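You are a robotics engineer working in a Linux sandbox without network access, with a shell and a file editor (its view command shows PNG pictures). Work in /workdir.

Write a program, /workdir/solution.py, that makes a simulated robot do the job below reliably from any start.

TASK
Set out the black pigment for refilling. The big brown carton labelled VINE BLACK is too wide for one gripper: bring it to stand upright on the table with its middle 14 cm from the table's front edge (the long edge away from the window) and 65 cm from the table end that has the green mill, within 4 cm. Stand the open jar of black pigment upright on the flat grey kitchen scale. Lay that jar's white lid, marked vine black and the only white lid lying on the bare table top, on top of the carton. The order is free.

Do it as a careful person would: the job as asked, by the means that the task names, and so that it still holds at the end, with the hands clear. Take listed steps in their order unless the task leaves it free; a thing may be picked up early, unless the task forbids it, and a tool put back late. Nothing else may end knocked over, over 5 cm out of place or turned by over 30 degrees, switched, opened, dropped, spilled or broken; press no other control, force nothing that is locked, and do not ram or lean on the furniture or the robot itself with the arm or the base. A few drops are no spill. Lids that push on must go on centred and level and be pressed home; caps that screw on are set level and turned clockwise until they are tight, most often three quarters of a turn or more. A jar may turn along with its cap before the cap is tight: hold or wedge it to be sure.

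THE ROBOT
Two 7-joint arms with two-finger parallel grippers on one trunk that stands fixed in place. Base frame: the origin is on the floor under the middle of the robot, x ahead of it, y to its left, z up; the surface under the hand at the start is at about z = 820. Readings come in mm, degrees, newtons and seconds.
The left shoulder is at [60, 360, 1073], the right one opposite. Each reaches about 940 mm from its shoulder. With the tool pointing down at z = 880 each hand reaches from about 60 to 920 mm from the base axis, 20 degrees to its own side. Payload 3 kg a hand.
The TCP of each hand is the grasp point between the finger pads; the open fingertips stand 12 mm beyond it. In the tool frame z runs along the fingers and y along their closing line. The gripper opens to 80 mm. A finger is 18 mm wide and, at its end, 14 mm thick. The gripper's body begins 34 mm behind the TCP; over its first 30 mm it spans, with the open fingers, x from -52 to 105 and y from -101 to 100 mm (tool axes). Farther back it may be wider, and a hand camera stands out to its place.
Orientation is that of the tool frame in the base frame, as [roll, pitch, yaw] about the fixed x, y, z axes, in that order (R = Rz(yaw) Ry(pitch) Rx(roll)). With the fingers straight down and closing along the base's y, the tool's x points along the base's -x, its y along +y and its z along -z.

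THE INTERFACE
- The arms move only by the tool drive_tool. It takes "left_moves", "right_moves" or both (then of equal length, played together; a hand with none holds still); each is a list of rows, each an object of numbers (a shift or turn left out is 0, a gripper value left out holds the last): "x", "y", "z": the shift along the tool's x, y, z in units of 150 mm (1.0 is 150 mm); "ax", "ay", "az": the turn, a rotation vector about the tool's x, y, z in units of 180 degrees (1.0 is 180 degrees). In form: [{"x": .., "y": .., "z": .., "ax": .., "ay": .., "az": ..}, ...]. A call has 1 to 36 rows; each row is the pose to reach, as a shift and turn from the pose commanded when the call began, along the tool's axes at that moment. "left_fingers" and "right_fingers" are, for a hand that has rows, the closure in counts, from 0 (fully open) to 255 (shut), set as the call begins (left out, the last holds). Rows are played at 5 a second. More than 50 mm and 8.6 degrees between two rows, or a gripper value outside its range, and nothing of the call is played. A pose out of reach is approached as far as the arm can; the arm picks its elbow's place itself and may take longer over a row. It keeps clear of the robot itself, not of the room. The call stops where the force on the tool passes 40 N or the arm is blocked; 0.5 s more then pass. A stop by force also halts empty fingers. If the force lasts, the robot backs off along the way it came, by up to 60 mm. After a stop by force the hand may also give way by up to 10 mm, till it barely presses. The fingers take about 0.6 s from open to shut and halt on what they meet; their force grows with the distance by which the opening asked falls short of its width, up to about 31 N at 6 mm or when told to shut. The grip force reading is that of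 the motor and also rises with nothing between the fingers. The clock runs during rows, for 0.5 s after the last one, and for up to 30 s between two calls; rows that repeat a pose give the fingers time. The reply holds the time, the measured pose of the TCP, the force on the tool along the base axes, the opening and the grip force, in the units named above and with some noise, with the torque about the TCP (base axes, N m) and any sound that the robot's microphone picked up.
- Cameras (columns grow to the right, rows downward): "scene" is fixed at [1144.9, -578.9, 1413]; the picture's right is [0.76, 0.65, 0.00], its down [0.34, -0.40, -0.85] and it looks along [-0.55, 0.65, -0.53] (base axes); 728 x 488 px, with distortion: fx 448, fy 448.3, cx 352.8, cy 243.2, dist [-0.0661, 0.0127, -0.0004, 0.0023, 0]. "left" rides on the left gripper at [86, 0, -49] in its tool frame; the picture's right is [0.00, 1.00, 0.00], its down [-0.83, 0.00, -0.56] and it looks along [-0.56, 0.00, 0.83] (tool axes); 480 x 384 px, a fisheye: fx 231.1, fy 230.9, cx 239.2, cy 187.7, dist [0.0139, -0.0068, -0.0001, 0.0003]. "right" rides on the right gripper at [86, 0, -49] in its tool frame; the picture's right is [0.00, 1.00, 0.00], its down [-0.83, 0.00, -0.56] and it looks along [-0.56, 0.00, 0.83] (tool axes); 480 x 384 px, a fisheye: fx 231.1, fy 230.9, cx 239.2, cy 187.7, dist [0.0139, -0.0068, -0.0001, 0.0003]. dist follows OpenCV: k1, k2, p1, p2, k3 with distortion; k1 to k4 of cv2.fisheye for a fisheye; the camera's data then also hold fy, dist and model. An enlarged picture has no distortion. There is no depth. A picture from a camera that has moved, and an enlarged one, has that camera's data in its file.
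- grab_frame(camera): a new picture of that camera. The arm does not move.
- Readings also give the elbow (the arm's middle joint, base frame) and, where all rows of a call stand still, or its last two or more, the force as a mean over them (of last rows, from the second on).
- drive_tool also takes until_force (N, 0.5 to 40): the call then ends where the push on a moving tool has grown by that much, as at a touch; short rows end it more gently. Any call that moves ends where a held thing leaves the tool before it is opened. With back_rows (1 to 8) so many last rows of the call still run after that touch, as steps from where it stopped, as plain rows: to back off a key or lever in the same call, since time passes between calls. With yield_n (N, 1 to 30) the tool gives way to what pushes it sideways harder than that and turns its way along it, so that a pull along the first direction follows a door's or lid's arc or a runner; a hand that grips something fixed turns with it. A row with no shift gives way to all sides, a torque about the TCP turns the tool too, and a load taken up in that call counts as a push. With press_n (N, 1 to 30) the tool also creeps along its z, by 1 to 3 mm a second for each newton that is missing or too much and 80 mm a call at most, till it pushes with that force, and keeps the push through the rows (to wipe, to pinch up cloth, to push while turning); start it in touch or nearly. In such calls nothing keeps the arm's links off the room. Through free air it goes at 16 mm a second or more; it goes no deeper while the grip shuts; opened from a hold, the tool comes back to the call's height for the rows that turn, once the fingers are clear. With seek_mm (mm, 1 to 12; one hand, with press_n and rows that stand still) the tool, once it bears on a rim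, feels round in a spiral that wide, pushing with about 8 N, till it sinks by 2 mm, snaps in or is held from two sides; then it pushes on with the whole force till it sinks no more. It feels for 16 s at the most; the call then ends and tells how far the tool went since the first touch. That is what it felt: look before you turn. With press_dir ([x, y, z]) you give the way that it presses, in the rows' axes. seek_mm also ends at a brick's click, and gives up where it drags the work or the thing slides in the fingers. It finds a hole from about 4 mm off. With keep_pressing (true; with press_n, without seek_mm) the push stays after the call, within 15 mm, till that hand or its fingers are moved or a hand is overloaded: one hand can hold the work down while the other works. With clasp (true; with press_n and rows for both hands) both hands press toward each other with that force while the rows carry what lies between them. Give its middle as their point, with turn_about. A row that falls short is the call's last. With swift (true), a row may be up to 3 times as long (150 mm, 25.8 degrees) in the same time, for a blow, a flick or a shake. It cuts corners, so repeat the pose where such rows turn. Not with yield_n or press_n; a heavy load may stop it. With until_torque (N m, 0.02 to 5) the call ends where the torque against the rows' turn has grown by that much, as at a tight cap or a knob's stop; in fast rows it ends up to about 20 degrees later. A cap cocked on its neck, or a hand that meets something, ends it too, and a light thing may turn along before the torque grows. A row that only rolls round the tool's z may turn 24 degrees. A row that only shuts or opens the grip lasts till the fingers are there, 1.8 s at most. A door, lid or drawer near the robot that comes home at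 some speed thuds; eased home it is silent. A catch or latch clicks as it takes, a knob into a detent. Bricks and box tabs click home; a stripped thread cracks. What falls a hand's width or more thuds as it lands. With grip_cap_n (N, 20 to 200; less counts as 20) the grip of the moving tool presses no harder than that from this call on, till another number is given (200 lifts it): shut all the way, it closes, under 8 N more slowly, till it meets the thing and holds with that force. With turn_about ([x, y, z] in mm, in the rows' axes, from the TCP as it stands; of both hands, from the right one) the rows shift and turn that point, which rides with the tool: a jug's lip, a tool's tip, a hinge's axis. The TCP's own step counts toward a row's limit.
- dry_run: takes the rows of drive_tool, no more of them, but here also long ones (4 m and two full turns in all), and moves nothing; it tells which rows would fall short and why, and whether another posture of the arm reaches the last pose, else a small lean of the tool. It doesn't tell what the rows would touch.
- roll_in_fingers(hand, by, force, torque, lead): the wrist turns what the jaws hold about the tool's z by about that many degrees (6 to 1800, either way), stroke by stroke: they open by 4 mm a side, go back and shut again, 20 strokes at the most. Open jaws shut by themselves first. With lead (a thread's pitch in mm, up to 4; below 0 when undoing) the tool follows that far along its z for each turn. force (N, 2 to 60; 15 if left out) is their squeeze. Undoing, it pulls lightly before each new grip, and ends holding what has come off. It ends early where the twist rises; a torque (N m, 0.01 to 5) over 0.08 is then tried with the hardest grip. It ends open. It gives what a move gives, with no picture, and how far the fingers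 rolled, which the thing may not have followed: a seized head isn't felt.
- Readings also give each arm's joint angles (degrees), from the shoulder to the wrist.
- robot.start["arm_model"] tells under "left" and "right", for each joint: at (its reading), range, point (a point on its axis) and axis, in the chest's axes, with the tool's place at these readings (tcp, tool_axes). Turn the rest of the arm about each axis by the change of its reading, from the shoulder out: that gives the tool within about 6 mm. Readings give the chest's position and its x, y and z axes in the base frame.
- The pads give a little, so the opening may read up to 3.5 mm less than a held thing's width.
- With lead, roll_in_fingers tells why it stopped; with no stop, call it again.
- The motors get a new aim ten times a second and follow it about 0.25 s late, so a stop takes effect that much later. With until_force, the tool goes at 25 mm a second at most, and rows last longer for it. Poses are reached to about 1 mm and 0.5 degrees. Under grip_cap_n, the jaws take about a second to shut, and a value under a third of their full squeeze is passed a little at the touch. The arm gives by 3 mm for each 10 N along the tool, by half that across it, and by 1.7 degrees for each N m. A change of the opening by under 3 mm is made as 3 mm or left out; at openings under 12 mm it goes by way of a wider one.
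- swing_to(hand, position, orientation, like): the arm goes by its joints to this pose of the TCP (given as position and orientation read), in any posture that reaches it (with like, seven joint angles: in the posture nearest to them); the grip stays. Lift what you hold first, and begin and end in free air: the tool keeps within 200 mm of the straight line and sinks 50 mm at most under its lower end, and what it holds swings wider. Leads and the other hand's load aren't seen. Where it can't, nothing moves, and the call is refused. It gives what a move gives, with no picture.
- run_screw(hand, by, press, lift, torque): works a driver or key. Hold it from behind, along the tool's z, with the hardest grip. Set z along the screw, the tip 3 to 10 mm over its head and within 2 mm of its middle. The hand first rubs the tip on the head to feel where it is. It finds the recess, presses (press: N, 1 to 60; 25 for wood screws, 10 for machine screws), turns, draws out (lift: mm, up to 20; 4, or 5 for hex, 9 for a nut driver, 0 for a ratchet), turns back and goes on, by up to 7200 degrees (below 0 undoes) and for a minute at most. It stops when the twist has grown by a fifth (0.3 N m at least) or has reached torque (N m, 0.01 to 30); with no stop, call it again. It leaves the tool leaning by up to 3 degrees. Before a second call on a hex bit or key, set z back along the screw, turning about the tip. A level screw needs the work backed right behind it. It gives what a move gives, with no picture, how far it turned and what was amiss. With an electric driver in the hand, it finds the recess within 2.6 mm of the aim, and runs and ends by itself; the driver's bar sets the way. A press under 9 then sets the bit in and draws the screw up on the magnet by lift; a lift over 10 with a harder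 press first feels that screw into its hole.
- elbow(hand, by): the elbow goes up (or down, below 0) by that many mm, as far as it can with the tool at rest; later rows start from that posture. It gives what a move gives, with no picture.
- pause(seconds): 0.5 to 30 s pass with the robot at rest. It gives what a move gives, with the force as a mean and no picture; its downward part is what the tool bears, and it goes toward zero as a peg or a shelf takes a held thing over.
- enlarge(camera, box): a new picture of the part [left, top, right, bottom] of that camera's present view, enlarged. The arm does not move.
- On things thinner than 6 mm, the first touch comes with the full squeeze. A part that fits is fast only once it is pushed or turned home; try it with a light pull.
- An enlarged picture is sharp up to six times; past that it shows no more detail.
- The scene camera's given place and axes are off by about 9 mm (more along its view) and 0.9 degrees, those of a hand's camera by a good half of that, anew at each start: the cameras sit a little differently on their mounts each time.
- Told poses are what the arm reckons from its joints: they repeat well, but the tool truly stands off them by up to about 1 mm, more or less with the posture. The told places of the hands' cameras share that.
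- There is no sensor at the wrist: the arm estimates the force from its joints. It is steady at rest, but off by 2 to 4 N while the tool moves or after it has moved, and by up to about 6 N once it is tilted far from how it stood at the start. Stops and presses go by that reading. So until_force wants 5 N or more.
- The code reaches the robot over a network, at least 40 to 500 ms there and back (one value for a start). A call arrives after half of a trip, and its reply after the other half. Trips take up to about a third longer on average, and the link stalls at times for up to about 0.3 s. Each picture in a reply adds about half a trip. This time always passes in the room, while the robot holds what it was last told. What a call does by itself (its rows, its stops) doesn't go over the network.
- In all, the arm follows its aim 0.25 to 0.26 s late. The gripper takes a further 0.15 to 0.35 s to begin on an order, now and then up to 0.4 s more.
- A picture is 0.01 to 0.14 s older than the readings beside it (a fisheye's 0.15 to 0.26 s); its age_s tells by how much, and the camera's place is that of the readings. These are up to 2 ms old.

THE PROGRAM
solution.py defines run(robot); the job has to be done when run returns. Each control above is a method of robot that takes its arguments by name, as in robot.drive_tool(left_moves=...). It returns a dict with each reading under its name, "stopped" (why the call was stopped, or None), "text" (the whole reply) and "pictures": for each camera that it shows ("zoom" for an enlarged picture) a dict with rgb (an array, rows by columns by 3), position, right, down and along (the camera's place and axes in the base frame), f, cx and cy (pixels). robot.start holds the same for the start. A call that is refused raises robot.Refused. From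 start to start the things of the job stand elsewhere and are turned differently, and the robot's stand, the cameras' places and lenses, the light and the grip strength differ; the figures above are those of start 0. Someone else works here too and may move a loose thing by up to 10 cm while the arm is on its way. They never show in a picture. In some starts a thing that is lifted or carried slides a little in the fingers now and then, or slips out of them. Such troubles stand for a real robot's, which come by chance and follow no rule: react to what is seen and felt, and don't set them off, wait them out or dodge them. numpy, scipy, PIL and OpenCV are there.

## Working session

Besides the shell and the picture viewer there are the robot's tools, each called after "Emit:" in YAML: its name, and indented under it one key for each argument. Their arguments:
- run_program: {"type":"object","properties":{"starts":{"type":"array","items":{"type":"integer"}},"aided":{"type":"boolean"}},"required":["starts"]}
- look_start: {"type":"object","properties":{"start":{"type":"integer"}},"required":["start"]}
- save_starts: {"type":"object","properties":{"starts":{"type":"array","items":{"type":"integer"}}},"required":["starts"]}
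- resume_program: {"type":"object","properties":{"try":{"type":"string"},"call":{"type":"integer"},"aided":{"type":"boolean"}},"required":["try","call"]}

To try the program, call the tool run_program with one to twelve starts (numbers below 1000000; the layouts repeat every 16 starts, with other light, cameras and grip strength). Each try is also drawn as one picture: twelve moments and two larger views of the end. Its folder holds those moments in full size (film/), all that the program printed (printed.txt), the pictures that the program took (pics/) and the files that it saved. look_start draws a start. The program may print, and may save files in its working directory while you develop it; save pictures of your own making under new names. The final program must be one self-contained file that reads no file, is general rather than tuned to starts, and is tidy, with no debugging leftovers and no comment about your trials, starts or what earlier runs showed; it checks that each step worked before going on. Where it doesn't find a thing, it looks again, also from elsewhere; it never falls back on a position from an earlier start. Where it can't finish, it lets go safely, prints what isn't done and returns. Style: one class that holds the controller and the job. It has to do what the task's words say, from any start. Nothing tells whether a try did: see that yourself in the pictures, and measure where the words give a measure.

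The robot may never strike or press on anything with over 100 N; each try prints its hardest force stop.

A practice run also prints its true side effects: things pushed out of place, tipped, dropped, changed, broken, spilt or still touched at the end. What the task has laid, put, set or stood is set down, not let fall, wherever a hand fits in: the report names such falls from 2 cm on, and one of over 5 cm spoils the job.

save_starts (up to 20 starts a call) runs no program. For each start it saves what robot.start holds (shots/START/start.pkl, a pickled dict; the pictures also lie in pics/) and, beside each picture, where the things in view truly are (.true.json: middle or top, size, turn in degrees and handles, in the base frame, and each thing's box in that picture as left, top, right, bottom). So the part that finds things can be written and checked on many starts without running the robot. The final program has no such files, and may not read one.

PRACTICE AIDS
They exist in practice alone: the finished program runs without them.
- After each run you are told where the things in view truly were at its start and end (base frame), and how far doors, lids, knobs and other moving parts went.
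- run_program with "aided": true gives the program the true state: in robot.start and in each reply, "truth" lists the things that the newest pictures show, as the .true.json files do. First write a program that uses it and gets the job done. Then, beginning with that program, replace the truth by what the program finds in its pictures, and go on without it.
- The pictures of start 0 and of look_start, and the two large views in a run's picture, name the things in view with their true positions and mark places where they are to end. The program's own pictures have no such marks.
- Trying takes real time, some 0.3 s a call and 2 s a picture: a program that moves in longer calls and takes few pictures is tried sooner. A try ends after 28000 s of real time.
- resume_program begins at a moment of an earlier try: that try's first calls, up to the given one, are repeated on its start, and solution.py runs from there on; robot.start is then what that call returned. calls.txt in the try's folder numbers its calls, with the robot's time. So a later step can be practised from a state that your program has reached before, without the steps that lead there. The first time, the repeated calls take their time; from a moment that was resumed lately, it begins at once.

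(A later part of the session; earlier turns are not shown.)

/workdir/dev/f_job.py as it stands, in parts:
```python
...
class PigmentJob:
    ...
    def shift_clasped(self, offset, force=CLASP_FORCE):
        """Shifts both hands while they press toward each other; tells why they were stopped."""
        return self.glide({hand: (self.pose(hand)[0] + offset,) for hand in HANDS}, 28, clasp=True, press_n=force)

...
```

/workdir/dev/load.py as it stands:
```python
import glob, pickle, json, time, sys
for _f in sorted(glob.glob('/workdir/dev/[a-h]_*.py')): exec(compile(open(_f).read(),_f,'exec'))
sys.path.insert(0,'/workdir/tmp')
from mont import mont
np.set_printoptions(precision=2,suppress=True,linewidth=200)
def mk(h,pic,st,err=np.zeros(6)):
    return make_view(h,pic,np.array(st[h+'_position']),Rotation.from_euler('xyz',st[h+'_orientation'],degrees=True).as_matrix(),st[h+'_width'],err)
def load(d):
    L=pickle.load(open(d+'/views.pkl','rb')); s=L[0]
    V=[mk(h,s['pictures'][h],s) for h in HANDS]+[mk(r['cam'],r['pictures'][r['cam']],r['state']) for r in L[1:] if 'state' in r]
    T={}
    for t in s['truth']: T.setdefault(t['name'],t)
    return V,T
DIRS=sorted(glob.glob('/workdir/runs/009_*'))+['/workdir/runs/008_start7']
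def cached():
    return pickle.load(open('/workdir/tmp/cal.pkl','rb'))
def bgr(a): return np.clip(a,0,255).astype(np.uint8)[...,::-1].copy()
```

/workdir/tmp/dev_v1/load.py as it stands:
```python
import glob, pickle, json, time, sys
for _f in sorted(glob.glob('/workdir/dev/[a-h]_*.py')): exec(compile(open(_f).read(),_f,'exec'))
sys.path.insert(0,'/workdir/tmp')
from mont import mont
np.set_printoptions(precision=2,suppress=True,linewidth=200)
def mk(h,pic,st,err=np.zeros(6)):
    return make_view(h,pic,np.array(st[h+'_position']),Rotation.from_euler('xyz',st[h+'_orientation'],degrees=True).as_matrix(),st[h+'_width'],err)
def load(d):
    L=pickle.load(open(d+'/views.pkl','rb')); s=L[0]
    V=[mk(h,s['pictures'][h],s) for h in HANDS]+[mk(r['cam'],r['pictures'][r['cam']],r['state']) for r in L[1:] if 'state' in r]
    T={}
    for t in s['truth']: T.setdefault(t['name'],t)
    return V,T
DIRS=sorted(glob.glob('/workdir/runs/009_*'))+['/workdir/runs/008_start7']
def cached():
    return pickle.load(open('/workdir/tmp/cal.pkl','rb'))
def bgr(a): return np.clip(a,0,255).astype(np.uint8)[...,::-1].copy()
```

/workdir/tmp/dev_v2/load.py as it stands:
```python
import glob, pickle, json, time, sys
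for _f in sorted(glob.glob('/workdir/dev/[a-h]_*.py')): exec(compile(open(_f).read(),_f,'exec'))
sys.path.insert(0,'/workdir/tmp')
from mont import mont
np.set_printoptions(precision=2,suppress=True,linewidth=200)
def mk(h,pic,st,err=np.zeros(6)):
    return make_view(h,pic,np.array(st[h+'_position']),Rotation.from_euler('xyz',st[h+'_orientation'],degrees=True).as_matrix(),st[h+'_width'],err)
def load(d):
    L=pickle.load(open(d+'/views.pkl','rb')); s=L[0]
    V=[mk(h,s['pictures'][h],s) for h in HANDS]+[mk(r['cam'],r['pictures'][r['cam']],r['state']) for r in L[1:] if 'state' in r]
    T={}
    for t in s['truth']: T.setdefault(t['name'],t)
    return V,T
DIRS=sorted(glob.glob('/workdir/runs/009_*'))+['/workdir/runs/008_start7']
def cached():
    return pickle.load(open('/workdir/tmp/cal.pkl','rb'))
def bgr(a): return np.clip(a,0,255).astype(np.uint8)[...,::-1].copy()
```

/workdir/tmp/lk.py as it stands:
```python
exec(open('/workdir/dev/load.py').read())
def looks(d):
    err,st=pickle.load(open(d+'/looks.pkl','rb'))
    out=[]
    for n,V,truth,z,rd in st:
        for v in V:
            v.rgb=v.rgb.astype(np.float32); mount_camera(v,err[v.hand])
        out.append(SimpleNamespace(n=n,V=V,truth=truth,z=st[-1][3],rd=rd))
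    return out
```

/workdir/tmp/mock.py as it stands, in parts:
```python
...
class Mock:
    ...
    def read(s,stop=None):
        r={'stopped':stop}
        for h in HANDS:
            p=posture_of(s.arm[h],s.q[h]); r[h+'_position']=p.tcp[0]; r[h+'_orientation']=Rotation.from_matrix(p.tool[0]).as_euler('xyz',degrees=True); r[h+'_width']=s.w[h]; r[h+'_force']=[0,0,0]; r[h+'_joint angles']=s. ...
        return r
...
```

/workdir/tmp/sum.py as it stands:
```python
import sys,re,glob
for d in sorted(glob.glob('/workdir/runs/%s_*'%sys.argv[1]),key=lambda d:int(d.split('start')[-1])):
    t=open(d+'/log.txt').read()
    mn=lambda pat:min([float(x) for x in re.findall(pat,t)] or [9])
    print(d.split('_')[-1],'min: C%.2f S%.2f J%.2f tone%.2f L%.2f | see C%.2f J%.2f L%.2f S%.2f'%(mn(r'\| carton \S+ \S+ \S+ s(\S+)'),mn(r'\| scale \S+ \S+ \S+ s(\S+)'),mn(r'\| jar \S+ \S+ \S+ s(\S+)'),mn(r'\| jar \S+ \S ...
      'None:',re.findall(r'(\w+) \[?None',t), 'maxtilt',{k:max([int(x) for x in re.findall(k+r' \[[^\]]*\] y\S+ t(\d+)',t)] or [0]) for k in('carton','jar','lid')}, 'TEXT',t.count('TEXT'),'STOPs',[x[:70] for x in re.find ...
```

Emit:
run_program:
  starts: [17,21,23,24,26,27,28,29,30,32,35,36]
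  aided: true

```text
start 17: the program ran to its end; ended at 401 s after 161 calls; force stops 0; side effects: none; picture: runs/015_start17/film.png
truly, at the start (base frame, mm): stock carton middle [546.0, 235.0, 915.0], turned 29.0 degrees; table front top [505.0, 200.0, 820.0], turned -90.0 degrees; pigment jar middle [701.0, 248.0, 843.0], turned -35.0 degrees; kitchen scale pan top [783.0, -221.0, 838.0], turned -93.0 degrees; jar lid middle [750.0, -40.0, 825.0], turned -90.0 degrees; kitchen scale tare button middle [676.0, -270.0, 839.0], slid to -0.0 (shut 0.0, open 2.0); kitchen scale middle [765.0, -220.0, 829.0], turned -93.0 degrees; pigment jar middle [788.0, 82.0, 843.0], turned -50.0 degrees; teaspoon middle [760.0, -365.0, 827.0], turned 2.0 degrees; pigment jar middle [710.0, 163.0, 843.0], turned 85.0 degrees
truly, at the end (base frame, mm): stock carton middle [514.0, -152.0, 915.0], turned 35.0 degrees; table front top [505.0, 200.0, 820.0], turned -90.0 degrees; pigment jar middle [785.0, -219.0, 861.0], turned -79.0 degrees; kitchen scale pan top [783.0, -221.0, 838.0], turned -93.0 degrees; jar lid middle [513.0, -152.0, 1015.0], turned -90.0 degrees; pigment jar middle [710.0, 163.0, 843.0], turned 85.0 degrees; pigment jar middle [748.0, 121.0, 843.0], turned 170.0 degrees; pigment jar middle [744.0, 210.0, 843.0], turned -70.0 degrees; pigment jar middle [780.0, 167.0, 843.0], turned -110.0 degrees; pigment jar middle [788.0, 82.0, 843.0], turned -50.0 degrees; pigment jar middle [821.0, 128.0, 843.0], turned -70.0 degrees; pigment jar middle [797.0, 228.0, 843.0], turned -80.0 degrees; pigment jar middle [752.0, 271.0, 843.0], turned -170.0 degrees; pigment jar middle [835.0, 183.0, 843.0], turned -150.0 degrees; kitchen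 scale tare button middle [676.0, -270.0, 839.0], slid to -0.0 (shut 0.0, open 2.0); pigment jar middle [852.0, 82.0, 843.0], turned 10.0 degrees
truly, parts that move: kitchen scale tare button slides from 0 (shut) to 2 (open) mm: -0 at the start, -0 to -0 on the way, -0 at the end; mill crank turns from 0 (shut) to 360 (open) degrees: 0 at the start, 0 to 0 on the way, 0 at the end
Done.

start 21: the program ran to its end; ended at 412 s after 194 calls; force stops 0; side effects: none; picture: runs/015_start21/film.png
truly, at the start (base frame, mm): stock carton middle [553.0, 85.0, 915.0], turned -12.0 degrees; table front top [455.0, 250.0, 820.0], turned -90.0 degrees; pigment jar middle [733.0, 421.0, 843.0], turned -128.0 degrees; kitchen scale pan top [733.0, -171.0, 838.0], turned -93.0 degrees; jar lid middle [700.0, 10.0, 825.0], turned -90.0 degrees; kitchen scale tare button middle [626.0, -221.0, 839.0], slid to -0.0 (shut 0.0, open 2.0); pigment jar middle [660.0, 213.0, 843.0], turned 85.0 degrees; pigment jar middle [694.0, 260.0, 843.0], turned -70.0 degrees; pigment jar middle [702.0, 321.0, 843.0], turned -170.0 degrees; kitchen scale middle [715.0, -170.0, 829.0], turned -93.0 degrees; pigment jar middle [698.0, 171.0, 843.0], turned 170.0 degrees; pigment jar middle [730.0, 217.0, 843.0], turned -110.0 degrees; pigment jar middle [747.0, 278.0, 843.0], turned -80.0 degrees
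truly, at the end (base frame, mm): stock carton middle [467.0, -100.0, 915.0], turned -14.0 degrees; table front top [455.0, 250.0, 820.0], turned -90.0 degrees; pigment jar middle [737.0, -172.0, 861.0], turned -174.0 degrees; kitchen scale pan top [733.0, -171.0, 838.0], turned -93.0 degrees; jar lid middle [462.0, -95.0, 1015.0], turned -111.0 degrees; pigment jar middle [758.0, 336.0, 843.0], turned 170.0 degrees; pigment jar middle [702.0, 321.0, 843.0], turned -170.0 degrees; pigment jar middle [823.0, 341.0, 843.0], turned 10.0 degrees; pigment jar middle [747.0, 278.0, 843.0], turned -80.0 degrees; pigment jar middle [803.0, 287.0, 843.0], turned -50.0 degrees; pigment jar middle [895.0, 342.0, 843.0], turned -20.0 degrees; pigment jar middle [859.0, 295.0, 843.0], turned 10.0 degrees; pigment jar middle [694.0, 260.0, 843.0], turned -70.0 degrees; kitchen scale tare button middle [626.0, -221.0, 839.0], slid to -0.0 (shut 0.0, open 2.0); pigment jar middle [785.0, 233.0, 843.0], turned -150.0 degrees; pigment jar middle [841.0, 241.0, 843.0], turned 60.0 degrees
truly, parts that move: kitchen scale tare button slides from 0 (shut) to 2 (open) mm: -0 at the start, -0 to -0 on the way, -0 at the end; mill crank turns from 0 (shut) to 360 (open) degrees: 0 at the start, 0 to 0 on the way, 0 at the end
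Setback with the carton at its place: stopped in row 3 (right hand): the force on the tool changed by as much as was asked; the commanded pose now lies on the row's line, as far along as the tool got
Done.

start 23: the program ran to its end; ended at 465 s after 192 calls; force stops 0; side effects: none; picture: runs/015_start23/film.png
truly, at the start (base frame, mm): stock carton middle [558.0, 70.0, 915.0], turned -56.0 degrees; table front top [505.0, 250.0, 820.0], turned -90.0 degrees; pigment jar middle [677.0, 470.0, 843.0], turned -179.0 degrees; kitchen scale pan top [783.0, -171.0, 838.0], turned -93.0 degrees; jar lid middle [750.0, 10.0, 825.0], turned -90.0 degrees; kitchen scale tare button middle [676.0, -221.0, 839.0], slid to -0.0 (shut 0.0, open 2.0); kitchen scale middle [765.0, -170.0, 829.0], turned -93.0 degrees; teaspoon middle [760.0, -315.0, 827.0], turned 2.0 degrees; pigment jar middle [710.0, 213.0, 843.0], turned 85.0 degrees; mortar middle [750.0, -450.0, 865.0], turned -90.0 degrees; pigment jar middle [744.0, 260.0, 843.0], turned -70.0 degrees; pigment jar middle [752.0, 321.0, 843.0], turned -170.0 degrees; pigment jar middle [748.0, 171.0, 843.0], turned 170.0 degrees; pigment jar middle [780.0, 217.0, 843.0], turned -110.0 degrees; pigment jar middle [797.0, 278.0, 843.0], turned -80.0 degrees; pigment jar middle [808.0, 336.0, 843.0], turned 170.0 degrees
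truly, at the end (base frame, mm): stock carton middle [520.0, -106.0, 915.0], turned -53.0 degrees; table front top [505.0, 250.0, 820.0], turned -90.0 degrees; pigment jar middle [786.0, -172.0, 861.0], turned 131.0 degrees; kitchen scale pan top [783.0, -171.0, 838.0], turned -93.0 degrees; jar lid middle [519.0, -106.0, 1015.0], turned -109.0 degrees; pigment jar middle [748.0, 171.0, 843.0], turned 170.0 degrees; pigment jar middle [710.0, 213.0, 843.0], turned 85.0 degrees; pigment jar middle [788.0, 132.0, 843.0], turned -50.0 degrees; pigment jar middle [780.0, 217.0, 843.0], turned -110.0 degrees; pigment jar middle [744.0, 260.0, 843.0], turned -70.0 degrees; pigment jar middle [821.0, 178.0, 843.0], turned -70.0 degrees; pigment jar middle [852.0, 131.0, 843.0], turned 10.0 degrees; kitchen scale tare button middle [676.0, -221.0, 839.0], slid to -0.0 (shut 0.0, open 2.0); pigment jar middle [797.0, 278.0, 843.0], turned -80.0 degrees; pigment jar middle [835.0, 233.0, 843.0], turned -150.0 degrees; pigment jar middle [752.0, 321.0, 843.0], turned -170.0 degrees
truly, parts that move: kitchen scale tare button slides from 0 (shut) to 2 (open) mm: -0 at the start, -0 to -0 on the way, -0 at the end; mill crank turns from 0 (shut) to 360 (open) degrees: 0 at the start, 0 to 0 on the way, 0 at the end; paper drawer slides from 0 (shut) to 360 (open) mm: 0 at the start, 0 to 0 on the way, 0 at the end
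Done.

start 24: the program ran to its end; ended at 477 s after 233 calls; force stops 0; side effects: none; picture: runs/015_start24/film.png
truly, at the start (base frame, mm): stock carton middle [490.0, 82.0, 915.0], turned 12.0 degrees; table front top [455.0, 250.0, 820.0], turned -90.0 degrees; pigment jar middle [688.0, 426.0, 843.0], turned 7.0 degrees; kitchen scale pan top [733.0, -171.0, 838.0], turned -93.0 degrees; jar lid middle [700.0, 10.0, 825.0], turned -90.0 degrees; kitchen scale tare button middle [626.0, -221.0, 839.0], slid to -0.0 (shut 0.0, open 2.0); kitchen scale middle [715.0, -170.0, 829.0], turned -93.0 degrees; teaspoon middle [710.0, -315.0, 827.0], turned 2.0 degrees; mortar middle [700.0, -450.0, 865.0], turned -90.0 degrees; pigment jar middle [660.0, 213.0, 843.0], turned 85.0 degrees; pigment jar middle [694.0, 260.0, 843.0], turned -70.0 degrees; pigment jar middle [702.0, 321.0, 843.0], turned -170.0 degrees; pigment jar middle [698.0, 171.0, 843.0], turned 170.0 degrees; pigment jar middle [730.0, 217.0, 843.0], turned -110.0 degrees; pigment jar middle [747.0, 278.0, 843.0], turned -80.0 degrees; pigment jar middle [758.0, 336.0, 843.0], turned 170.0 degrees
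truly, at the end (base frame, mm): stock carton middle [467.0, -100.0, 915.0], turned 12.0 degrees; table front top [455.0, 250.0, 820.0], turned -90.0 degrees; pigment jar middle [734.0, -173.0, 861.0], turned -41.0 degrees; kitchen scale pan top [733.0, -171.0, 838.0], turned -93.0 degrees; jar lid middle [467.0, -101.0, 1015.0], turned -87.0 degrees; pigment jar middle [698.0, 171.0, 843.0], turned 170.0 degrees; pigment jar middle [738.0, 132.0, 843.0], turned -50.0 degrees; pigment jar middle [660.0, 213.0, 843.0], turned 85.0 degrees; pigment jar middle [730.0, 217.0, 843.0], turned -110.0 degrees; pigment jar middle [771.0, 178.0, 843.0], turned -70.0 degrees; pigment jar middle [694.0, 260.0, 843.0], turned -70.0 degrees; pigment jar middle [802.0, 131.0, 843.0], turned 10.0 degrees; kitchen scale tare button middle [626.0, -221.0, 839.0], slid to -0.0 (shut 0.0, open 2.0); pigment jar middle [785.0, 233.0, 843.0], turned -150.0 degrees; pigment jar middle [747.0, 278.0, 843.0], turned -80.0 degrees; pigment jar middle [828.0, 181.0, 843.0], turned 150.0 degrees
truly, parts that move: kitchen scale tare button slides from 0 (shut) to 2 (open) mm: -0 at the start, -0 to -0 on the way, -0 at the end; mill crank turns from 0 (shut) to 360 (open) degrees: 0 at the start, 0 to 0 on the way, 0 at the end
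Setback with the lid on the carton: it is not where it was
Setback with the lid on the carton: it is not where it was
Setback with the lid on the carton: it is not where it was
Setback with the lid on the carton: it is not where it was
Not done: the lid on the carton

start 26: the program ran to its end; ended at 360 s after 157 calls; force stops 0; side effects: none; picture: runs/015_start26/film.png
truly, at the start (base frame, mm): stock carton middle [585.0, 92.0, 915.0], turned -63.0 degrees; table front top [505.0, 250.0, 820.0], turned -90.0 degrees; pigment jar middle [704.0, 429.0, 843.0], turned 25.0 degrees; kitchen scale pan top [783.0, -171.0, 838.0], turned -93.0 degrees; jar lid middle [750.0, 10.0, 825.0], turned -90.0 degrees; kitchen scale tare button middle [676.0, -221.0, 839.0], slid to -0.0 (shut 0.0, open 2.0)
truly, at the end (base frame, mm): stock carton middle [519.0, -100.0, 915.0], turned -57.0 degrees; table front top [505.0, 250.0, 820.0], turned -90.0 degrees; pigment jar middle [781.0, -172.0, 861.0], turned -20.0 degrees; kitchen scale pan top [783.0, -171.0, 838.0], turned -93.0 degrees; jar lid middle [518.0, -98.0, 1015.0], turned -108.0 degrees; pigment jar middle [748.0, 171.0, 843.0], turned 170.0 degrees; pigment jar middle [710.0, 213.0, 843.0], turned 85.0 degrees; pigment jar middle [788.0, 132.0, 843.0], turned -50.0 degrees; pigment jar middle [780.0, 217.0, 843.0], turned -110.0 degrees; pigment jar middle [744.0, 260.0, 843.0], turned -70.0 degrees; pigment jar middle [821.0, 178.0, 843.0], turned -70.0 degrees; kitchen scale tare button middle [676.0, -221.0, 839.0], slid to -0.0 (shut 0.0, open 2.0); pigment jar middle [852.0, 131.0, 843.0], turned 10.0 degrees; pigment jar middle [797.0, 278.0, 843.0], turned -80.0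 degrees; pigment jar middle [835.0, 233.0, 843.0], turned -150.0 degrees; pigment jar middle [752.0, 321.0, 843.0], turned -170.0 degrees
truly, parts that move: kitchen scale tare button slides from 0 (shut) to 2 (open) mm: -0 at the start, -0 to -0 on the way, -0 at the end; mill crank turns from 0 (shut) to 360 (open) degrees: 0 at the start, 0 to 0 on the way, 0 at the end
Done.

start 27: the program ran to its end; ended at 328 s after 158 calls; force stops 0; side effects: none; picture: runs/015_start27/film.png
truly, at the start (base frame, mm): stock carton middle [589.0, 308.0, 915.0], turned 102.0 degrees; table front top [555.0, 300.0, 820.0], turned -90.0 degrees; pigment jar middle [770.0, 464.0, 843.0], turned -16.0 degrees; kitchen scale pan top [833.0, -121.0, 838.0], turned -93.0 degrees; jar lid middle [800.0, 60.0, 825.0], turned -90.0 degrees; pigment jar middle [760.0, 263.0, 843.0], turned 85.0 degrees; pigment jar middle [802.0, 371.0, 843.0], turned -170.0 degrees; pigment jar middle [794.0, 310.0, 843.0], turned -70.0 degrees
truly, at the end (base frame, mm): stock carton middle [569.0, -38.0, 915.0], turned 108.0 degrees; table front top [555.0, 300.0, 820.0], turned -90.0 degrees; pigment jar middle [837.0, -120.0, 861.0], turned -71.0 degrees; kitchen scale pan top [833.0, -121.0, 838.0], turned -93.0 degrees; jar lid middle [571.0, -38.0, 1015.0], turned -106.0 degrees; pigment jar middle [798.0, 221.0, 843.0], turned 170.0 degrees; pigment jar middle [760.0, 263.0, 843.0], turned 85.0 degrees; pigment jar middle [838.0, 182.0, 843.0], turned -50.0 degrees; pigment jar middle [830.0, 267.0, 843.0], turned -110.0 degrees; pigment jar middle [794.0, 310.0, 843.0], turned -70.0 degrees; pigment jar middle [871.0, 228.0, 843.0], turned -70.0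 degrees; kitchen scale tare button middle [726.0, -171.0, 839.0], slid to -0.0 (shut 0.0, open 2.0); pigment jar middle [902.0, 181.0, 843.0], turned 10.0 degrees; pigment jar middle [885.0, 283.0, 843.0], turned -150.0 degrees; pigment jar middle [847.0, 328.0, 843.0], turned -80.0 degrees; pigment jar middle [802.0, 371.0, 843.0], turned -170.0 degrees
truly, parts that move: mill crank turns from 0 (shut) to 360 (open) degrees: 0 at the start, 0 to 0 on the way, 0 at the end; kitchen scale tare button slides from 0 (shut) to 2 (open) mm: -0 at the start, -0 to -0 on the way, -0 at the end
Done.

start 28: the program ran to its end; ended at 348 s after 177 calls; force stops 0; side effects: none; picture: runs/015_start28/film.png
truly, at the start (base frame, mm): stock carton middle [606.0, 87.0, 915.0], turned 123.0 degrees; table front top [505.0, 300.0, 820.0], turned -90.0 degrees; pigment jar middle [681.0, 462.0, 843.0], turned 93.0 degrees; kitchen scale pan top [783.0, -121.0, 838.0], turned -93.0 degrees; jar lid middle [750.0, 60.0, 825.0], turned -90.0 degrees; kitchen scale tare button middle [676.0, -171.0, 839.0], slid to -0.0 (shut 0.0, open 2.0); kitchen scale middle [765.0, -120.0, 829.0], turned -93.0 degrees; teaspoon middle [760.0, -265.0, 827.0], turned 2.0 degrees; mortar middle [750.0, -400.0, 865.0], turned -90.0 degrees; pigment jar middle [710.0, 263.0, 843.0], turned 85.0 degrees; pigment jar middle [744.0, 310.0, 843.0], turned -70.0 degrees
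truly, at the end (base frame, mm): stock carton middle [515.0, -57.0, 915.0], turned 127.0 degrees; table front top [505.0, 300.0, 820.0], turned -90.0 degrees; pigment jar middle [782.0, -122.0, 861.0], turned 42.0 degrees; kitchen scale pan top [783.0, -121.0, 838.0], turned -93.0 degrees; jar lid middle [515.0, -58.0, 1015.0], turned -105.0 degrees; pigment jar middle [748.0, 221.0, 843.0], turned 170.0 degrees; pigment jar middle [788.0, 182.0, 843.0], turned -50.0 degrees; pigment jar middle [710.0, 263.0, 843.0], turned 85.0 degrees; pigment jar middle [780.0, 267.0, 843.0], turned -110.0 degrees; pigment jar middle [821.0, 228.0, 843.0], turned -70.0 degrees; pigment jar middle [744.0, 310.0, 843.0], turned -70.0 degrees; pigment jar middle [852.0, 181.0, 843.0], turned 10.0 degrees; kitchen scale tare button middle [676.0, -171.0, 839.0], slid to -0.0 (shut 0.0, open 2.0); pigment jar middle [835.0, 283.0, 843.0], turned -150.0 degrees; pigment jar middle [878.0, 231.0, 843.0], turned 150.0 degrees; pigment jar middle [797.0, 328.0, 843.0], turned -80.0 degrees
truly, parts that move: kitchen scale tare button slides from 0 (shut) to 2 (open) mm: -0 at the start, -0 to -0 on the way, -0 at the end; mill crank turns from 0 (shut) to 360 (open) degrees: 0 at the start, 0 to 0 on the way, 0 at the end
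Setback with the carton at its place: stopped in row 3 (left hand): the force on the tool changed by as much as was asked; the commanded pose now lies on the row's line, as far along as the tool got
Setback with the jar on the scale: it has slipped in the fingers
Done.

start 29: the program ran to its end; ended at 315 s after 156 calls; force stops 0; side effects: none; picture: runs/015_start29/film.png
truly, at the start (base frame, mm): stock carton middle [504.0, 70.0, 915.0], turned 157.0 degrees; table front top [505.0, 300.0, 820.0], turned -90.0 degrees; pigment jar middle [676.0, 473.0, 843.0], turned 138.0 degrees; kitchen scale pan top [783.0, -121.0, 838.0], turned -93.0 degrees; jar lid middle [750.0, 60.0, 825.0], turned -90.0 degrees; kitchen scale tare button middle [676.0, -171.0, 839.0], slid to -0.0 (shut 0.0, open 2.0); pigment jar middle [710.0, 263.0, 843.0], turned 85.0 degrees; kitchen scale middle [765.0, -120.0, 829.0], turned -93.0 degrees; pigment jar middle [748.0, 221.0, 843.0], turned 170.0 degrees; pigment jar middle [744.0, 310.0, 843.0], turned -70.0 degrees
truly, at the end (base frame, mm): stock carton middle [522.0, -43.0, 915.0], turned 156.0 degrees; table front top [505.0, 300.0, 820.0], turned -90.0 degrees; pigment jar middle [782.0, -124.0, 861.0], turned 86.0 degrees; kitchen scale pan top [783.0, -121.0, 838.0], turned -93.0 degrees; jar lid middle [515.0, -34.0, 1015.0], turned -108.0 degrees; pigment jar middle [748.0, 221.0, 843.0], turned 170.0 degrees; pigment jar middle [788.0, 182.0, 843.0], turned -50.0 degrees; pigment jar middle [710.0, 263.0, 843.0], turned 85.0 degrees; pigment jar middle [780.0, 267.0, 843.0], turned -110.0 degrees; pigment jar middle [821.0, 228.0, 843.0], turned -70.0 degrees; pigment jar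 middle [744.0, 310.0, 843.0], turned -70.0 degrees; pigment jar middle [852.0, 181.0, 843.0], turned 10.0 degrees; kitchen scale tare button middle [676.0, -171.0, 839.0], slid to -0.0 (shut 0.0, open 2.0); pigment jar middle [835.0, 283.0, 843.0], turned -150.0 degrees; pigment jar middle [878.0, 231.0, 843.0], turned 150.0 degrees; pigment jar middle [797.0, 328.0, 843.0], turned -80.0 degrees
truly, parts that move: kitchen scale tare button slides from 0 (shut) to 2 (open) mm: -0 at the start, -0 to -0 on the way, -0 at the end; mill crank turns from 0 (shut) to 360 (open) degrees: 0 at the start, 0 to 0 on the way, 0 at the end
Done.

start 30: the program ran to its end; ended at 317 s after 157 calls; force stops 0; side effects: none; picture: runs/015_start30/film.png
truly, at the start (base frame, mm): stock carton middle [557.0, 56.0, 915.0], turned -30.0 degrees; table front top [505.0, 300.0, 820.0], turned -90.0 degrees; pigment jar middle [743.0, 478.0, 843.0], turned 150.0 degrees; kitchen scale pan top [783.0, -121.0, 838.0], turned -93.0 degrees; jar lid middle [750.0, 60.0, 825.0], turned -90.0 degrees; pigment jar middle [710.0, 263.0, 843.0], turned 85.0 degrees; pigment jar middle [748.0, 221.0, 843.0], turned 170.0 degrees; pigment jar middle [744.0, 310.0, 843.0], turned -70.0 degrees; pigment jar middle [780.0, 267.0, 843.0], turned -110.0 degrees; pigment jar middle [752.0, 371.0, 843.0], turned -170.0 degrees; pigment jar middle [788.0, 182.0, 843.0], turned -50.0 degrees; pigment jar middle [797.0, 328.0, 843.0], turned -80.0 degrees; kitchen scale tare button middle [676.0, -170.0, 839.0], slid to -0.0 (shut 0.0, open 2.0); pigment jar middle [821.0, 228.0, 843.0], turned -70.0 degrees; pigment jar middle [835.0, 283.0, 843.0], turned -150.0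 degrees; pigment jar middle [808.0, 386.0, 843.0], turned 170.0 degrees
truly, at the end (base frame, mm): stock carton middle [521.0, -43.0, 915.0], turned -30.0 degrees; table front top [505.0, 300.0, 820.0], turned -90.0 degrees; pigment jar middle [784.0, -122.0, 861.0], turned 99.0 degrees; kitchen scale pan top [783.0, -121.0, 838.0], turned -93.0 degrees; jar lid middle [521.0, -43.0, 1015.0], turned -108.0 degrees; pigment jar middle [748.0, 221.0, 843.0], turned 170.0 degrees; pigment jar middle [788.0, 182.0, 843.0], turned -50.0 degrees; pigment jar middle [710.0, 263.0, 843.0], turned 85.0 degrees; pigment jar middle [780.0, 267.0, 843.0], turned -110.0 degrees; pigment jar middle [821.0, 228.0, 843.0], turned -70.0 degrees; pigment jar middle [744.0, 310.0, 843.0], turned -70.0 degrees; pigment jar middle [852.0, 182.0, 843.0], turned 10.0 degrees; kitchen scale tare button middle [676.0, -170.0, 839.0], slid to -0.0 (shut 0.0, open 2.0); pigment jar middle [835.0, 283.0, 843.0], turned -150.0 degrees; pigment jar middle [878.0, 231.0, 843.0], turned 150.0 degrees; pigment jar middle [797.0, 328.0, 843.0], turned -80.0 degrees
truly, parts that move: kitchen scale tare button slides from 0 (shut) to 2 (open) mm: -0 at the start, -0 to -0 on the way, -0 at the end; mill crank turns from 0 (shut) to 360 (open) degrees: 0 at the start, 0 to 0 on the way, 0 at the end
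Done.

start 32: the program ran to its end; ended at 324 s after 157 calls; force stops 1, the hardest at 40 N; side effects: none; picture: runs/015_start32/film.png
truly, at the start (base frame, mm): stock carton middle [607.0, -27.0, 915.0], turned -132.0 degrees; table front top [555.0, 250.0, 820.0], turned -90.0 degrees; pigment jar middle [767.0, 429.0, 843.0], turned 137.0 degrees; kitchen scale pan top [833.0, -171.0, 838.0], turned -93.0 degrees; jar lid middle [800.0, 10.0, 825.0], turned -90.0 degrees; kitchen scale tare button middle [726.0, -221.0, 839.0], slid to -0.0 (shut 0.0, open 2.0); kitchen scale middle [815.0, -170.0, 829.0], turned -93.0 degrees
truly, at the end (base frame, mm): stock carton middle [571.0, -103.0, 915.0], turned -134.0 degrees; table front top [555.0, 250.0, 820.0], turned -90.0 degrees; pigment jar middle [831.0, -173.0, 861.0], turned 84.0 degrees; kitchen scale pan top [833.0, -171.0, 838.0], turned -93.0 degrees; jar lid middle [570.0, -102.0, 1015.0], turned -107.0 degrees; pigment jar middle [760.0, 213.0, 843.0], turned 85.0 degrees; pigment jar middle [798.0, 171.0, 843.0], turned 170.0 degrees; pigment jar middle [838.0, 132.0, 843.0], turned -50.0 degrees; pigment jar middle [794.0, 260.0, 843.0], turned -70.0 degrees; pigment jar middle [830.0, 217.0, 843.0], turned -110.0 degrees; pigment jar middle [871.0, 178.0, 843.0], turned -70.0 degrees; kitchen scale tare button middle [726.0, -221.0, 839.0], slid to -0.0 (shut 0.0, open 2.0); pigment jar middle [802.0, 321.0, 843.0], turned -170.0 degrees; pigment jar middle [847.0, 278.0, 843.0], turned -80.0 degrees; pigment jar middle [902.0, 131.0, 843.0], turned 10.0 degrees; pigment jar middle [885.0, 233.0, 843.0], turned -150.0 degrees
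truly, parts that move: kitchen scale tare button slides from 0 (shut) to 2 (open) mm: -0 at the start, -0 to -0 on the way, -0 at the end; mill crank turns from 0 (shut) to 360 (open) degrees: 0 at the start, 0 to 0 on the way, 0 at the end; paper drawer slides from 0 (shut) to 360 (open) mm: 0 at the start, 0 to 0 on the way, 0 at the end
Done.

start 35: the program ran to its end; ended at 321 s after 158 calls; force stops 0; side effects: none; picture: runs/015_start35/film.png
truly, at the start (base frame, mm): stock carton middle [580.0, 195.0, 915.0], turned 171.0 degrees; pigment jar middle [741.0, 458.0, 843.0], turned -163.0 degrees; kitchen scale pan top [833.0, -171.0, 838.0], turned -93.0 degrees; jar lid middle [800.0, 10.0, 825.0], turned -90.0 degrees; pigment jar middle [760.0, 213.0, 843.0], turned 85.0 degrees
truly, at the end (base frame, mm): stock carton middle [569.0, -97.0, 915.0], turned 171.0 degrees; table front top [555.0, 250.0, 820.0], turned -90.0 degrees; pigment jar middle [832.0, -172.0, 861.0], turned 144.0 degrees; kitchen scale pan top [833.0, -171.0, 838.0], turned -93.0 degrees; jar lid middle [568.0, -94.0, 1015.0], turned -107.0 degrees; pigment jar middle [760.0, 213.0, 843.0], turned 85.0 degrees; pigment jar middle [798.0, 171.0, 843.0], turned 170.0 degrees; pigment jar middle [838.0, 132.0, 843.0], turned -50.0 degrees; pigment jar middle [794.0, 260.0, 843.0], turned -70.0 degrees; pigment jar middle [830.0, 217.0, 843.0], turned -110.0 degrees; pigment jar middle [871.0, 178.0, 843.0], turned -70.0 degrees; kitchen scale tare button middle [726.0, -220.0, 839.0], slid to -0.0 (shut 0.0, open 2.0); pigment jar middle [802.0, 321.0, 843.0], turned -170.0 degrees; pigment jar middle [847.0, 278.0, 843.0], turned -80.0 degrees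; pigment jar middle [902.0, 132.0, 843.0], turned 10.0 degrees; pigment jar middle [885.0, 233.0, 843.0], turned -150.0 degrees
truly, parts that move: kitchen scale tare button slides from 0 (shut) to 2 (open) mm: -0 at the start, -0 to -0 on the way, -0 at the end
Done.

start 36: the program ran to its end; ended at 394 s after 158 calls; force stops 0; side effects: none; picture: runs/015_start36/film.png
truly, at the start (base frame, mm): stock carton middle [520.0, 218.0, 915.0], turned -91.0 degrees; pigment jar middle [877.0, 426.0, 843.0], turned 104.0 degrees; kitchen scale pan top [783.0, -171.0, 838.0], turned -93.0 degrees; jar lid middle [750.0, 10.0, 825.0], turned -90.0 degrees; kitchen scale tare button middle [676.0, -221.0, 839.0], slid to -0.0 (shut 0.0, open 2.0); pigment jar middle [710.0, 213.0, 843.0], turned 85.0 degrees
truly, at the end (base frame, mm): stock carton middle [511.0, -105.0, 915.0], turned -89.0 degrees; table front top [505.0, 250.0, 820.0], turned -90.0 degrees; pigment jar middle [781.0, -171.0, 861.0], turned 52.0 degrees; kitchen scale pan top [783.0, -171.0, 838.0], turned -93.0 degrees; jar lid middle [511.0, -105.0, 1015.0], turned -109.0 degrees; pigment jar middle [710.0, 213.0, 843.0], turned 85.0 degrees; pigment jar middle [748.0, 171.0, 843.0], turned 170.0 degrees; pigment jar middle [788.0, 132.0, 843.0], turned -50.0 degrees; pigment jar middle [780.0, 217.0, 843.0], turned -110.0 degrees; pigment jar middle [744.0, 260.0, 843.0], turned -70.0 degrees; pigment jar middle [821.0, 178.0, 843.0], turned -70.0 degrees; kitchen scale tare button middle [676.0, -221.0, 839.0], slid to -0.0 (shut 0.0, open 2.0); pigment jar middle [852.0, 131.0, 843.0], turned 10.0 degrees; pigment jar middle [797.0, 278.0, 843.0],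 turned -80.0 degrees; pigment jar middle [835.0, 233.0, 843.0], turned -150.0 degrees; pigment jar middle [752.0, 321.0, 843.0], turned -170.0 degrees
truly, parts that move: kitchen scale tare button slides from 0 (shut) to 2 (open) mm: -0 at the start, -0 to -0 on the way, -0 at the end; mill crank turns from 0 (shut) to 360 (open) degrees: 0 at the start, 0 to 0 on the way, 0 at the end
Done.
```

```bash
cd /workdir; python3 tmp/sum.py 015
```

```text
start17 min: C0.94 S0.85 J0.90 tone1.10 L0.78 | see C0.83 J1.11 L0.64 S0.86 None: [] maxtilt {'carton': 3, 'jar': 0, 'lid': 0} TEXT 0 STOPs []
start21 min: C0.94 S0.73 J0.91 tone1.08 L0.62 | see C0.89 J1.15 L0.58 S0.90 None: ['lid', 'lid', 'lid'] maxtilt {'carton': 1, 'jar': 0, 'lid': 0} TEXT 0 STOPs []
start23 min: C0.90 S0.83 J1.02 tone1.08 L0.77 | see C0.78 J1.15 L0.81 S0.89 None: [] maxtilt {'carton': 1, 'jar': 1, 'lid': 1} TEXT 0 STOPs ['the held thing left the tool carton [520, -106, 915] y-52 t0']
start24 min: C0.93 S0.89 J0.92 tone0.99 L0.37 | see C0.87 J1.10 L0.75 S0.92 None: [] maxtilt {'carton': 2, 'jar': 1, 'lid': 1} TEXT 0 STOPs []
start26 min: C0.88 S0.83 J1.08 tone1.10 L0.71 | see C0.79 J1.33 L0.85 S0.86 None: [] maxtilt {'carton': 1, 'jar': 1, 'lid': 0} TEXT 0 STOPs ['the held thing left the tool']
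start27 min: C0.96 S0.81 J1.11 tone1.03 L0.46 | see C0.86 J1.07 L0.68 S0.86 None: [] maxtilt {'carton': 4, 'jar': 0, 'lid': 1} TEXT 0 STOPs ['the held thing left the tool carton [569, -38, 915] y108 t0']
start28 min: C0.95 S0.76 J1.12 tone1.06 L0.69 | see C0.83 J1.17 L0.47 S0.88 None: [] maxtilt {'carton': 1, 'jar': 1, 'lid': 0} TEXT 0 STOPs []
start29 min: C0.94 S0.86 J1.04 tone1.14 L0.63 | see C0.87 J1.16 L0.54 S0.91 None: [] maxtilt {'carton': 0, 'jar': 1, 'lid': 1} TEXT 0 STOPs []
start30 min: C0.93 S0.79 J0.90 tone1.00 L0.68 | see C0.79 J1.07 L0.46 S0.92 None: [] maxtilt {'carton': 0, 'jar': 0, 'lid': 0} TEXT 0 STOPs []
start32 min: C0.95 S0.77 J0.88 tone1.10 L0.67 | see C0.86 J1.08 L0.84 S0.88 None: [] maxtilt {'carton': 1, 'jar': 1, 'lid': 0} TEXT 0 STOPs ['the force on the tool passed its limit at 40 N (the readings are from ']
start35 min: C0.93 S0.85 J0.96 tone1.10 L0.65 | see C0.85 J1.19 L0.97 S0.87 None: [] maxtilt {'carton': 2, 'jar': 1, 'lid': 0} TEXT 0 STOPs []
start36 min: C0.88 S0.87 J0.94 tone1.07 L0.40 | see C0.73 J1.05 L0.43 S0.87 None: [] maxtilt {'carton': 1, 'jar': 1, 'lid': 0} TEXT 0 STOPs []
```

```bash
cd /workdir; sec(){ awk -v a="$2" -v n="$3" 'index($0,a)&&!s{s=1} s&&c++<n' runs/015_start$1/log.txt | sed 's/clasp=True //; s/ z8[0-9]*//g; s/| scale.*| jar/| jar/; s/others.*//' | cut -c1-200; echo; }; echo 21; sec 21 CLASP 17; echo 28; sec 28 CLASP 14;  echo 32; sec 32 CLASP 24 | tail -16; echo 28 slip; grep -B12 "slipped" runs/015_start28/log.txt | cut -c1-170; echo 23; grep -E "CLASP|GRASP|STOCK" runs/015_start23/log.txt | cut -c1-120
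```

```text
21
CLASP -11 135 -16 76 [[553, 85], [510, -7], [467, -101]]
  #26 t58 swing L [484.1, 190.9, 1108.4] dq [-2, 0, 2, 0, 0, 1, 0] 
  #27 t62 swing R [623.3, -19.8, 1109.1] dq [0, 0, 0, 0, 0, 0, 0] 
  #28 dry every row is in reach
  SEE find_carton ['[553.0, 85.5] s0.95 y-11.8']
  #32 t68 n21 l_force=10 L[484.0, 189.7, 1018.5] F[-4, -1, 0] w80.0 R[622.5, -18.4, 1021.5] F[-1, 3, 0] w80.0 STOP stopped in row 12 (right hand): TOUCH carton [596, 11, 915] y-14 t0
  #33 t70 n12 l_force=10 L[483.8, 189.7, 1014.6] F[-2, -2, 0] w80.0 R[622.8, -18.3, 1021.5] F[0, 2, 0] w80.0 STOP stopped in row 3 (right hand): TOUCH
  #34 t71 n6 fingers=0 fingers=0 L[483.8, 189.7, 1014.6] F[-2, -1, -1] w80.0 R[622.3, -19.1, 1021.5] F[0, 3, 0] w80.0 
  #35 t73 n6  L[484.1, 190.5, 1018.2] F[-5, -2, -1] w80.0 R[623.0, -19.2, 1021.4] F[-1, 4, 7] w80.0 
  #36 t75 n9  L[483.7, 190.6, 1109.3] F[-3, -1, -2] w80.0 R[622.9, -19.6, 1105.7] F[0, 3, -2] w80.0 
PRINT Setback with the carton at its place: stopped in row 3 (right hand): the force on the tool changed by as much as was asked; the commanded pose now lies on the row's line, as far along as the too
  #37 t79 swing L [729.8, 369.9, 1113.4] dq [2, 0, -2, 0, 1, 0, -1] 
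  #38 t85 swing R [719.8, -170.4, 1119.0] dq [-1, 0, 1, 0, 0, 0, 0] 
  #42 t88 swing L [660.5, 131.7, 1138.4] dq [-2, 0, 2, 0, -1, 0, 0] 
  #43 t91 swing R [539.9, -230.0, 1168.5] dq [1, 0, -1, 0, 0, 0, 0] 
STOCK 4 goal [467.6, -101.0] | carton [596.4, 11.3] s0.94 y-14.2 | jar [733.4, 421.0] s0.99 tone-1.21 | lid [700.4, 9.7] s0.66 | 
CLASP -14 135 -24 76 [[596, 11], [518, 11], [467, -101]]

28
CLASP -56 135 16 76 [[607, 87], [565, 39], [523, -8], [516, -55]]
  #26 t56 swing L [610.8, 215.5, 1110.1] dq [7, 0, -7, 0, 0, 1, 0] 
  #27 t60 swing R [603.0, -40.3, 1109.7] dq [0, 0, 0, 0, 0, 0, 0] 
  #28 dry every row is in reach
  SEE find_carton ['[607.8, 88.0] s0.95 y-56.6']
  #32 t66 n21 l_force=10 L[611.6, 215.2, 1021.8] F[-1, 3, 4] w80.0 R[604.1, -39.7, 1018.2] F[1, 2, -1] w80.0 STOP stopped in row 13 (left hand): TOUCH carton [565, 124, 915] y124 t0
  #33 t67 n12 l_force=10 L[610.9, 215.9, 1021.8] F[-2, 5, 5] w80.0 R[603.6, -39.4, 1016.4] F[1, 1, 0] w80.0 STOP stopped in row 3 (left hand): TOUCH
  #34 t70 n6 fingers=0 fingers=0 L[610.9, 214.8, 1022.0] F[-1, 5, 4] w80.0 R[603.7, -39.5, 1016.4] F[1, 1, 0] w80.0 
  #35 t72 n6  L[611.3, 214.6, 1021.7] F[0, 5, 12] w80.0 R[603.9, -39.7, 1019.3] F[1, 1, 1] w80.0 
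  #36 t74 n9  L[610.0, 214.9, 1107.1] F[0, 4, 4] w80.0 R[603.8, -39.6, 1109.9] F[2, 2, -1] w80.0 
PRINT Setback with the carton at its place: stopped in row 3 (left hand): the force on the tool changed by as much as was asked; the commanded pose now lies on the row's line, as far along as the tool
  #37 t78 swing L [730.4, 369.4, 1115.1] dq [-1, 0, 1, 0, 0, 0, 0] 
  #38 t83 swing R [719.6, -170.0, 1119.7] dq [0, 0, 1, 0, 0, 0, 0] 
  #42 t86 swing L [660.4, 131.4, 1139.5] dq [-1, 0, 1, 0, 0, 0, 0] 

32
  #38 t78 n6 press_n=8 L[622.4, 46.8, 955.6] F[0, 3, -1] w50.0 R[589.7, -98.9, 955.4] F[-7, -11, 4] w50.4 
  #39 t80 n6 press_n=25.0 L[626.0, 46.0, 955.5] F[7, 19, 0] w50.7 R[590.2, -95.7, 955.4] F[-15, -26, 6] w51.1  carton [609, -25, 915] y-135 t0
  #40 t83 n9 press_n=25.0 L[627.8, 45.5, 970.3] F[14, 21, -12] w51.8 R[588.7, -92.7, 968.3] F[-19, -23, -11] w52.1  carton [610, -23, 928] y-137 t1
  #41 t88 n21 press_n=25.0 L[591.3, -33.1, 971.0] F[17, 21, -11] w52.0 R[551.8, -170.1, 967.6] F[-20, -24, -10] w52.6  carton [573, -101, 928] y-138 t1
  #42 t89 n6 press_n=25.0 L[591.1, -33.3, 967.2] F[16, 22, -10] w51.9 R[552.0, -170.6, 964.0] F[-20, -24, -9] w52.4  carton [573, -102, 925] y-138 t1
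  #43 t91 n6 press_n=25.0 L[591.1, -33.3, 963.1] F[15, 20, -9] w51.9 R[552.0, -170.9, 959.7] F[-19, -23, -9] w52.2  carton [573, -102, 920] y-137 t1
  #44 t93 n6 press_n=25.0 L[591.3, -33.1, 958.9] F[15, 21, -11] w51.8 R[551.7, -170.6, 956.1] F[-19, -24, -8] w52.2  carton [573, -102, 917] y-138 t1
  #45 t95 n6 press_n=25.0 L[592.0, -32.2, 956.5] F[15, 23, -7] w51.8 R[552.6, -169.4, 955.7] F[-19, -20, 1] w52.4  carton [573, -101, 915] y-138 t0
  #46 t97 n6 press_n=25.0 L[592.7, -32.2, 955.6] F[16, 22, -1] w51.9 R[553.1, -169.0, 955.5] F[-18, -20, 11] w52.5  carton [574, -101, 915] y-138 t0
  #47 t99 n6 press_n=6 L[586.7, -30.4, 955.7] F[5, 6, -3] w50.8 R[552.6, -174.7, 954.4] F[-9, -4, 4] w50.8  carton [570, -103, 915] y-134 t0
  #48 t100 n6 fingers=0 fingers=0 L[584.8, -32.6, 955.8] F[-2, -1, -2] w79.8 R[553.1, -174.9, 954.2] F[-2, -1, 0] w79.8 STOP stopped in row 1 (left hand): the force on the tool passed its limit at 40 
  #49 t104 n15  L[585.2, 22.5, 954.8] F[-2, -1, -1] w64.8 R[552.6, -230.6, 955.0] F[-3, 0, 1] w79.8 
  #50 t107 n11  L[585.7, 22.4, 1110.4] F[-2, -1, 0] w64.8 R[552.4, -230.3, 1110.1] F[-2, -2, -1] w79.8 
  #51 t111 swing L [729.8, 370.3, 1115.1] dq [-1, 0, 1, 0, 0, 0, 0] 
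  #52 t116 swing R [720.5, -169.7, 1119.8] dq [1, 0, -1, 0, 0, 0, 0] 

28 slip
  #121 t248 n8  L[681.7, 462.2, 896.4] F[2, 1, -1] w80.0 
  SEE find_jars ['[681.0, 463.5] z820 s1.36 tone-1.31']
  #124 t251 n7  L[680.8, 463.6, 883.8] F[1, 0, 0] w80.0 
  #125 t255 n14 l_force=7 L[680.5, 462.7, 846.0] F[1, 1, 0] w80.0 
  #126 t257 n6 fingers=255 L[680.4, 462.6, 845.9] F[1, 1, 0] w50.9 
  #127 t259 n6  L[680.2, 462.7, 861.3] F[2, 2, -1] w50.9  jar [681, 462, 859] y93 t0
  #128 t263 n19  L[593.0, 227.6, 861.1] F[0, 1, -1] w48.8  jar [593, 228, 844] y71 t1
  #129 t264 n14 l_force=6 L[593.2, 227.7, 861.1] F[1, 0, 0] w48.8 STOP stopped in row 3 (left hand): TOUCH
  #130 t266 n14 l_force=6 L[593.2, 227.7, 861.1] F[0, 0, 0] w48.8 STOP stopped in row 3 (left hand): TOUCH
  #131 t268 n6 fingers=0 L[593.2, 227.7, 861.1] F[0, 0, -1] w79.8  jar [593, 228, 843] y71 t0
  #132 t270 n10  L[593.5, 228.2, 950.8] F[1, 0, -2] w79.8 
  #133 t273 n11  L[592.4, 227.4, 1121.1] F[0, 1, -1] w79.8 
PRINT Setback with the jar on the scale: it has slipped in the fingers
23
STOCK 12 goal [519.1, -106.1] | carton [558.9, 70.0] z819 s0.97 y-56.6 | scale [765.3, -173.4] z819 s0.83 y-3.1 | jar [6
CLASP -57 135 16 76 [[558, 70], [539, -18], [519, -106]]
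STOCK 4 goal [519.1, -106.1] | carton [574.2, -60.7] z819 s0.96 y-51.0 | scale [764.8, -171.6] z819 s0.89 y-3.1 | jar [6
CLASP -51 135 -16 76 [[574, -60], [538, -66], [519, -106]]
STOCK 4 goal [519.1, -106.1] | carton [519.5, -106.7] z819 s0.92 y-52.7 | scale [764.9, -171.1] z819 s0.89 y-4.6 | jar [
GRASP left tw 320 lean 0 open 80.0 cost 0.3 [[751, 9], [698, -17], [519, -106]]
STOCK 4 goal [519.1, -106.1] | carton [520.2, -106.7] z819 s0.90 y-52.7 | scale [763.6, -171.3] z819 s0.91 y-4.2 | jar [
GRASP left tw 60 lean 0 open 80.0 cost 0.4 [[678, 469], [594, 211], [750, 19], [760, 10]]
STOCK 4 goal [519.1, -106.1] | carton [520.3, -106.0] z819 s0.90 y-52.7 | scale [768.3, -171.9] z819 s0.89 y-1.4 | jar [
GRASP right tw 260 lean -8 open 80.0 cost 1.6 [[762, 10], [786, -172]]
STOCK 4 goal [519.1, -106.1] | carton [520.3, -106.7] z819 s0.92 y-52.2 | scale [764.3, -171.5] z819 s0.89 y-3.7 | jar [
```

```bash
cd /workdir; for s in 21 24 36 27; do grep STOCK runs/015_start$s/log.txt | sed -E 's/goal.*\| lid/lid/; s/\| others.*//' | tr '\n' ';'; echo; done
cat > tmp/t14.py <<'EOF'
exec(open('/workdir/tmp/lk.py').read())
rows=[]
for s in (21,24,36):
    L=looks('runs/015_start%d'%s)
    P=[l for l in L if len(l.V)==2]
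    a,b=[(a,b) for a,b in zip(P,P[1:]) if abs(a.rd['left_position'][0]-730)<3 and abs(b.rd['left_position'][0]-660)<3][-1]
    rows.append(np.hstack([bgr(v.rgb) for v in (a.V+b.V)[1:]]))
cv2.imwrite('tmp/m.png',np.vstack(rows))
EOF
python3 tmp/t14.py
```

```text
STOCK 12 lid [700.7, 9.9] z819 s0.62 ;STOCK 4 lid [700.4, 9.7] z819 s0.66 ;STOCK 4 lid [700.0, 10.0] z819 s0.95 ;STOCK 4 lid None ;STOCK 6 lid [462.6, -94.1] z1009 s0.77 ;STOCK 4 lid None ;STOCK 6 lid [462.3, -94.0] z1009 s0.76 ;STOCK 4 lid None ;STOCK 6 lid [462.4, -94.1] z1009 s0.77 ;
STOCK 12 lid [699.6, 9.3] z819 s0.82 ;STOCK 4 lid [699.1, 9.8] z819 s0.85 ;STOCK 4 lid [924.5, -211.4] z819 s0.37 ;STOCK 4 lid [924.0, -211.1] z819 s0.37 ;STOCK 4 lid [924.1, -211.4] z819 s0.39 ;STOCK 4 lid [923.8, -211.1] z819 s0.37 ;STOCK 4 lid [924.2, -211.0] z819 s0.37 ;STOCK 4 lid [924.3, -211.3] z819 s0.37 ;STOCK 4 lid [924.1, -211.3] z819 s0.38 ;
STOCK 12 lid [750.3, 10.1] z820 s0.73 ;STOCK 4 lid [750.2, 10.3] z820 s0.83 ;STOCK 4 lid [510.8, -103.7] z1010 s0.42 ;STOCK 4 lid [511.0, -103.6] z1010 s0.42 ;STOCK 4 lid [511.1, -103.8] z1010 s0.40 ;
STOCK 12 lid [801.0, 58.7] z820 s0.75 ;STOCK 4 lid [800.8, 58.9] z820 s0.84 ;STOCK 4 lid [571.2, -36.6] z1010 s0.46 ;STOCK 4 lid [571.2, -36.5] z1010 s0.46 ;STOCK 4 lid [571.4, -36.7] z1010 s0.46 ;
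```

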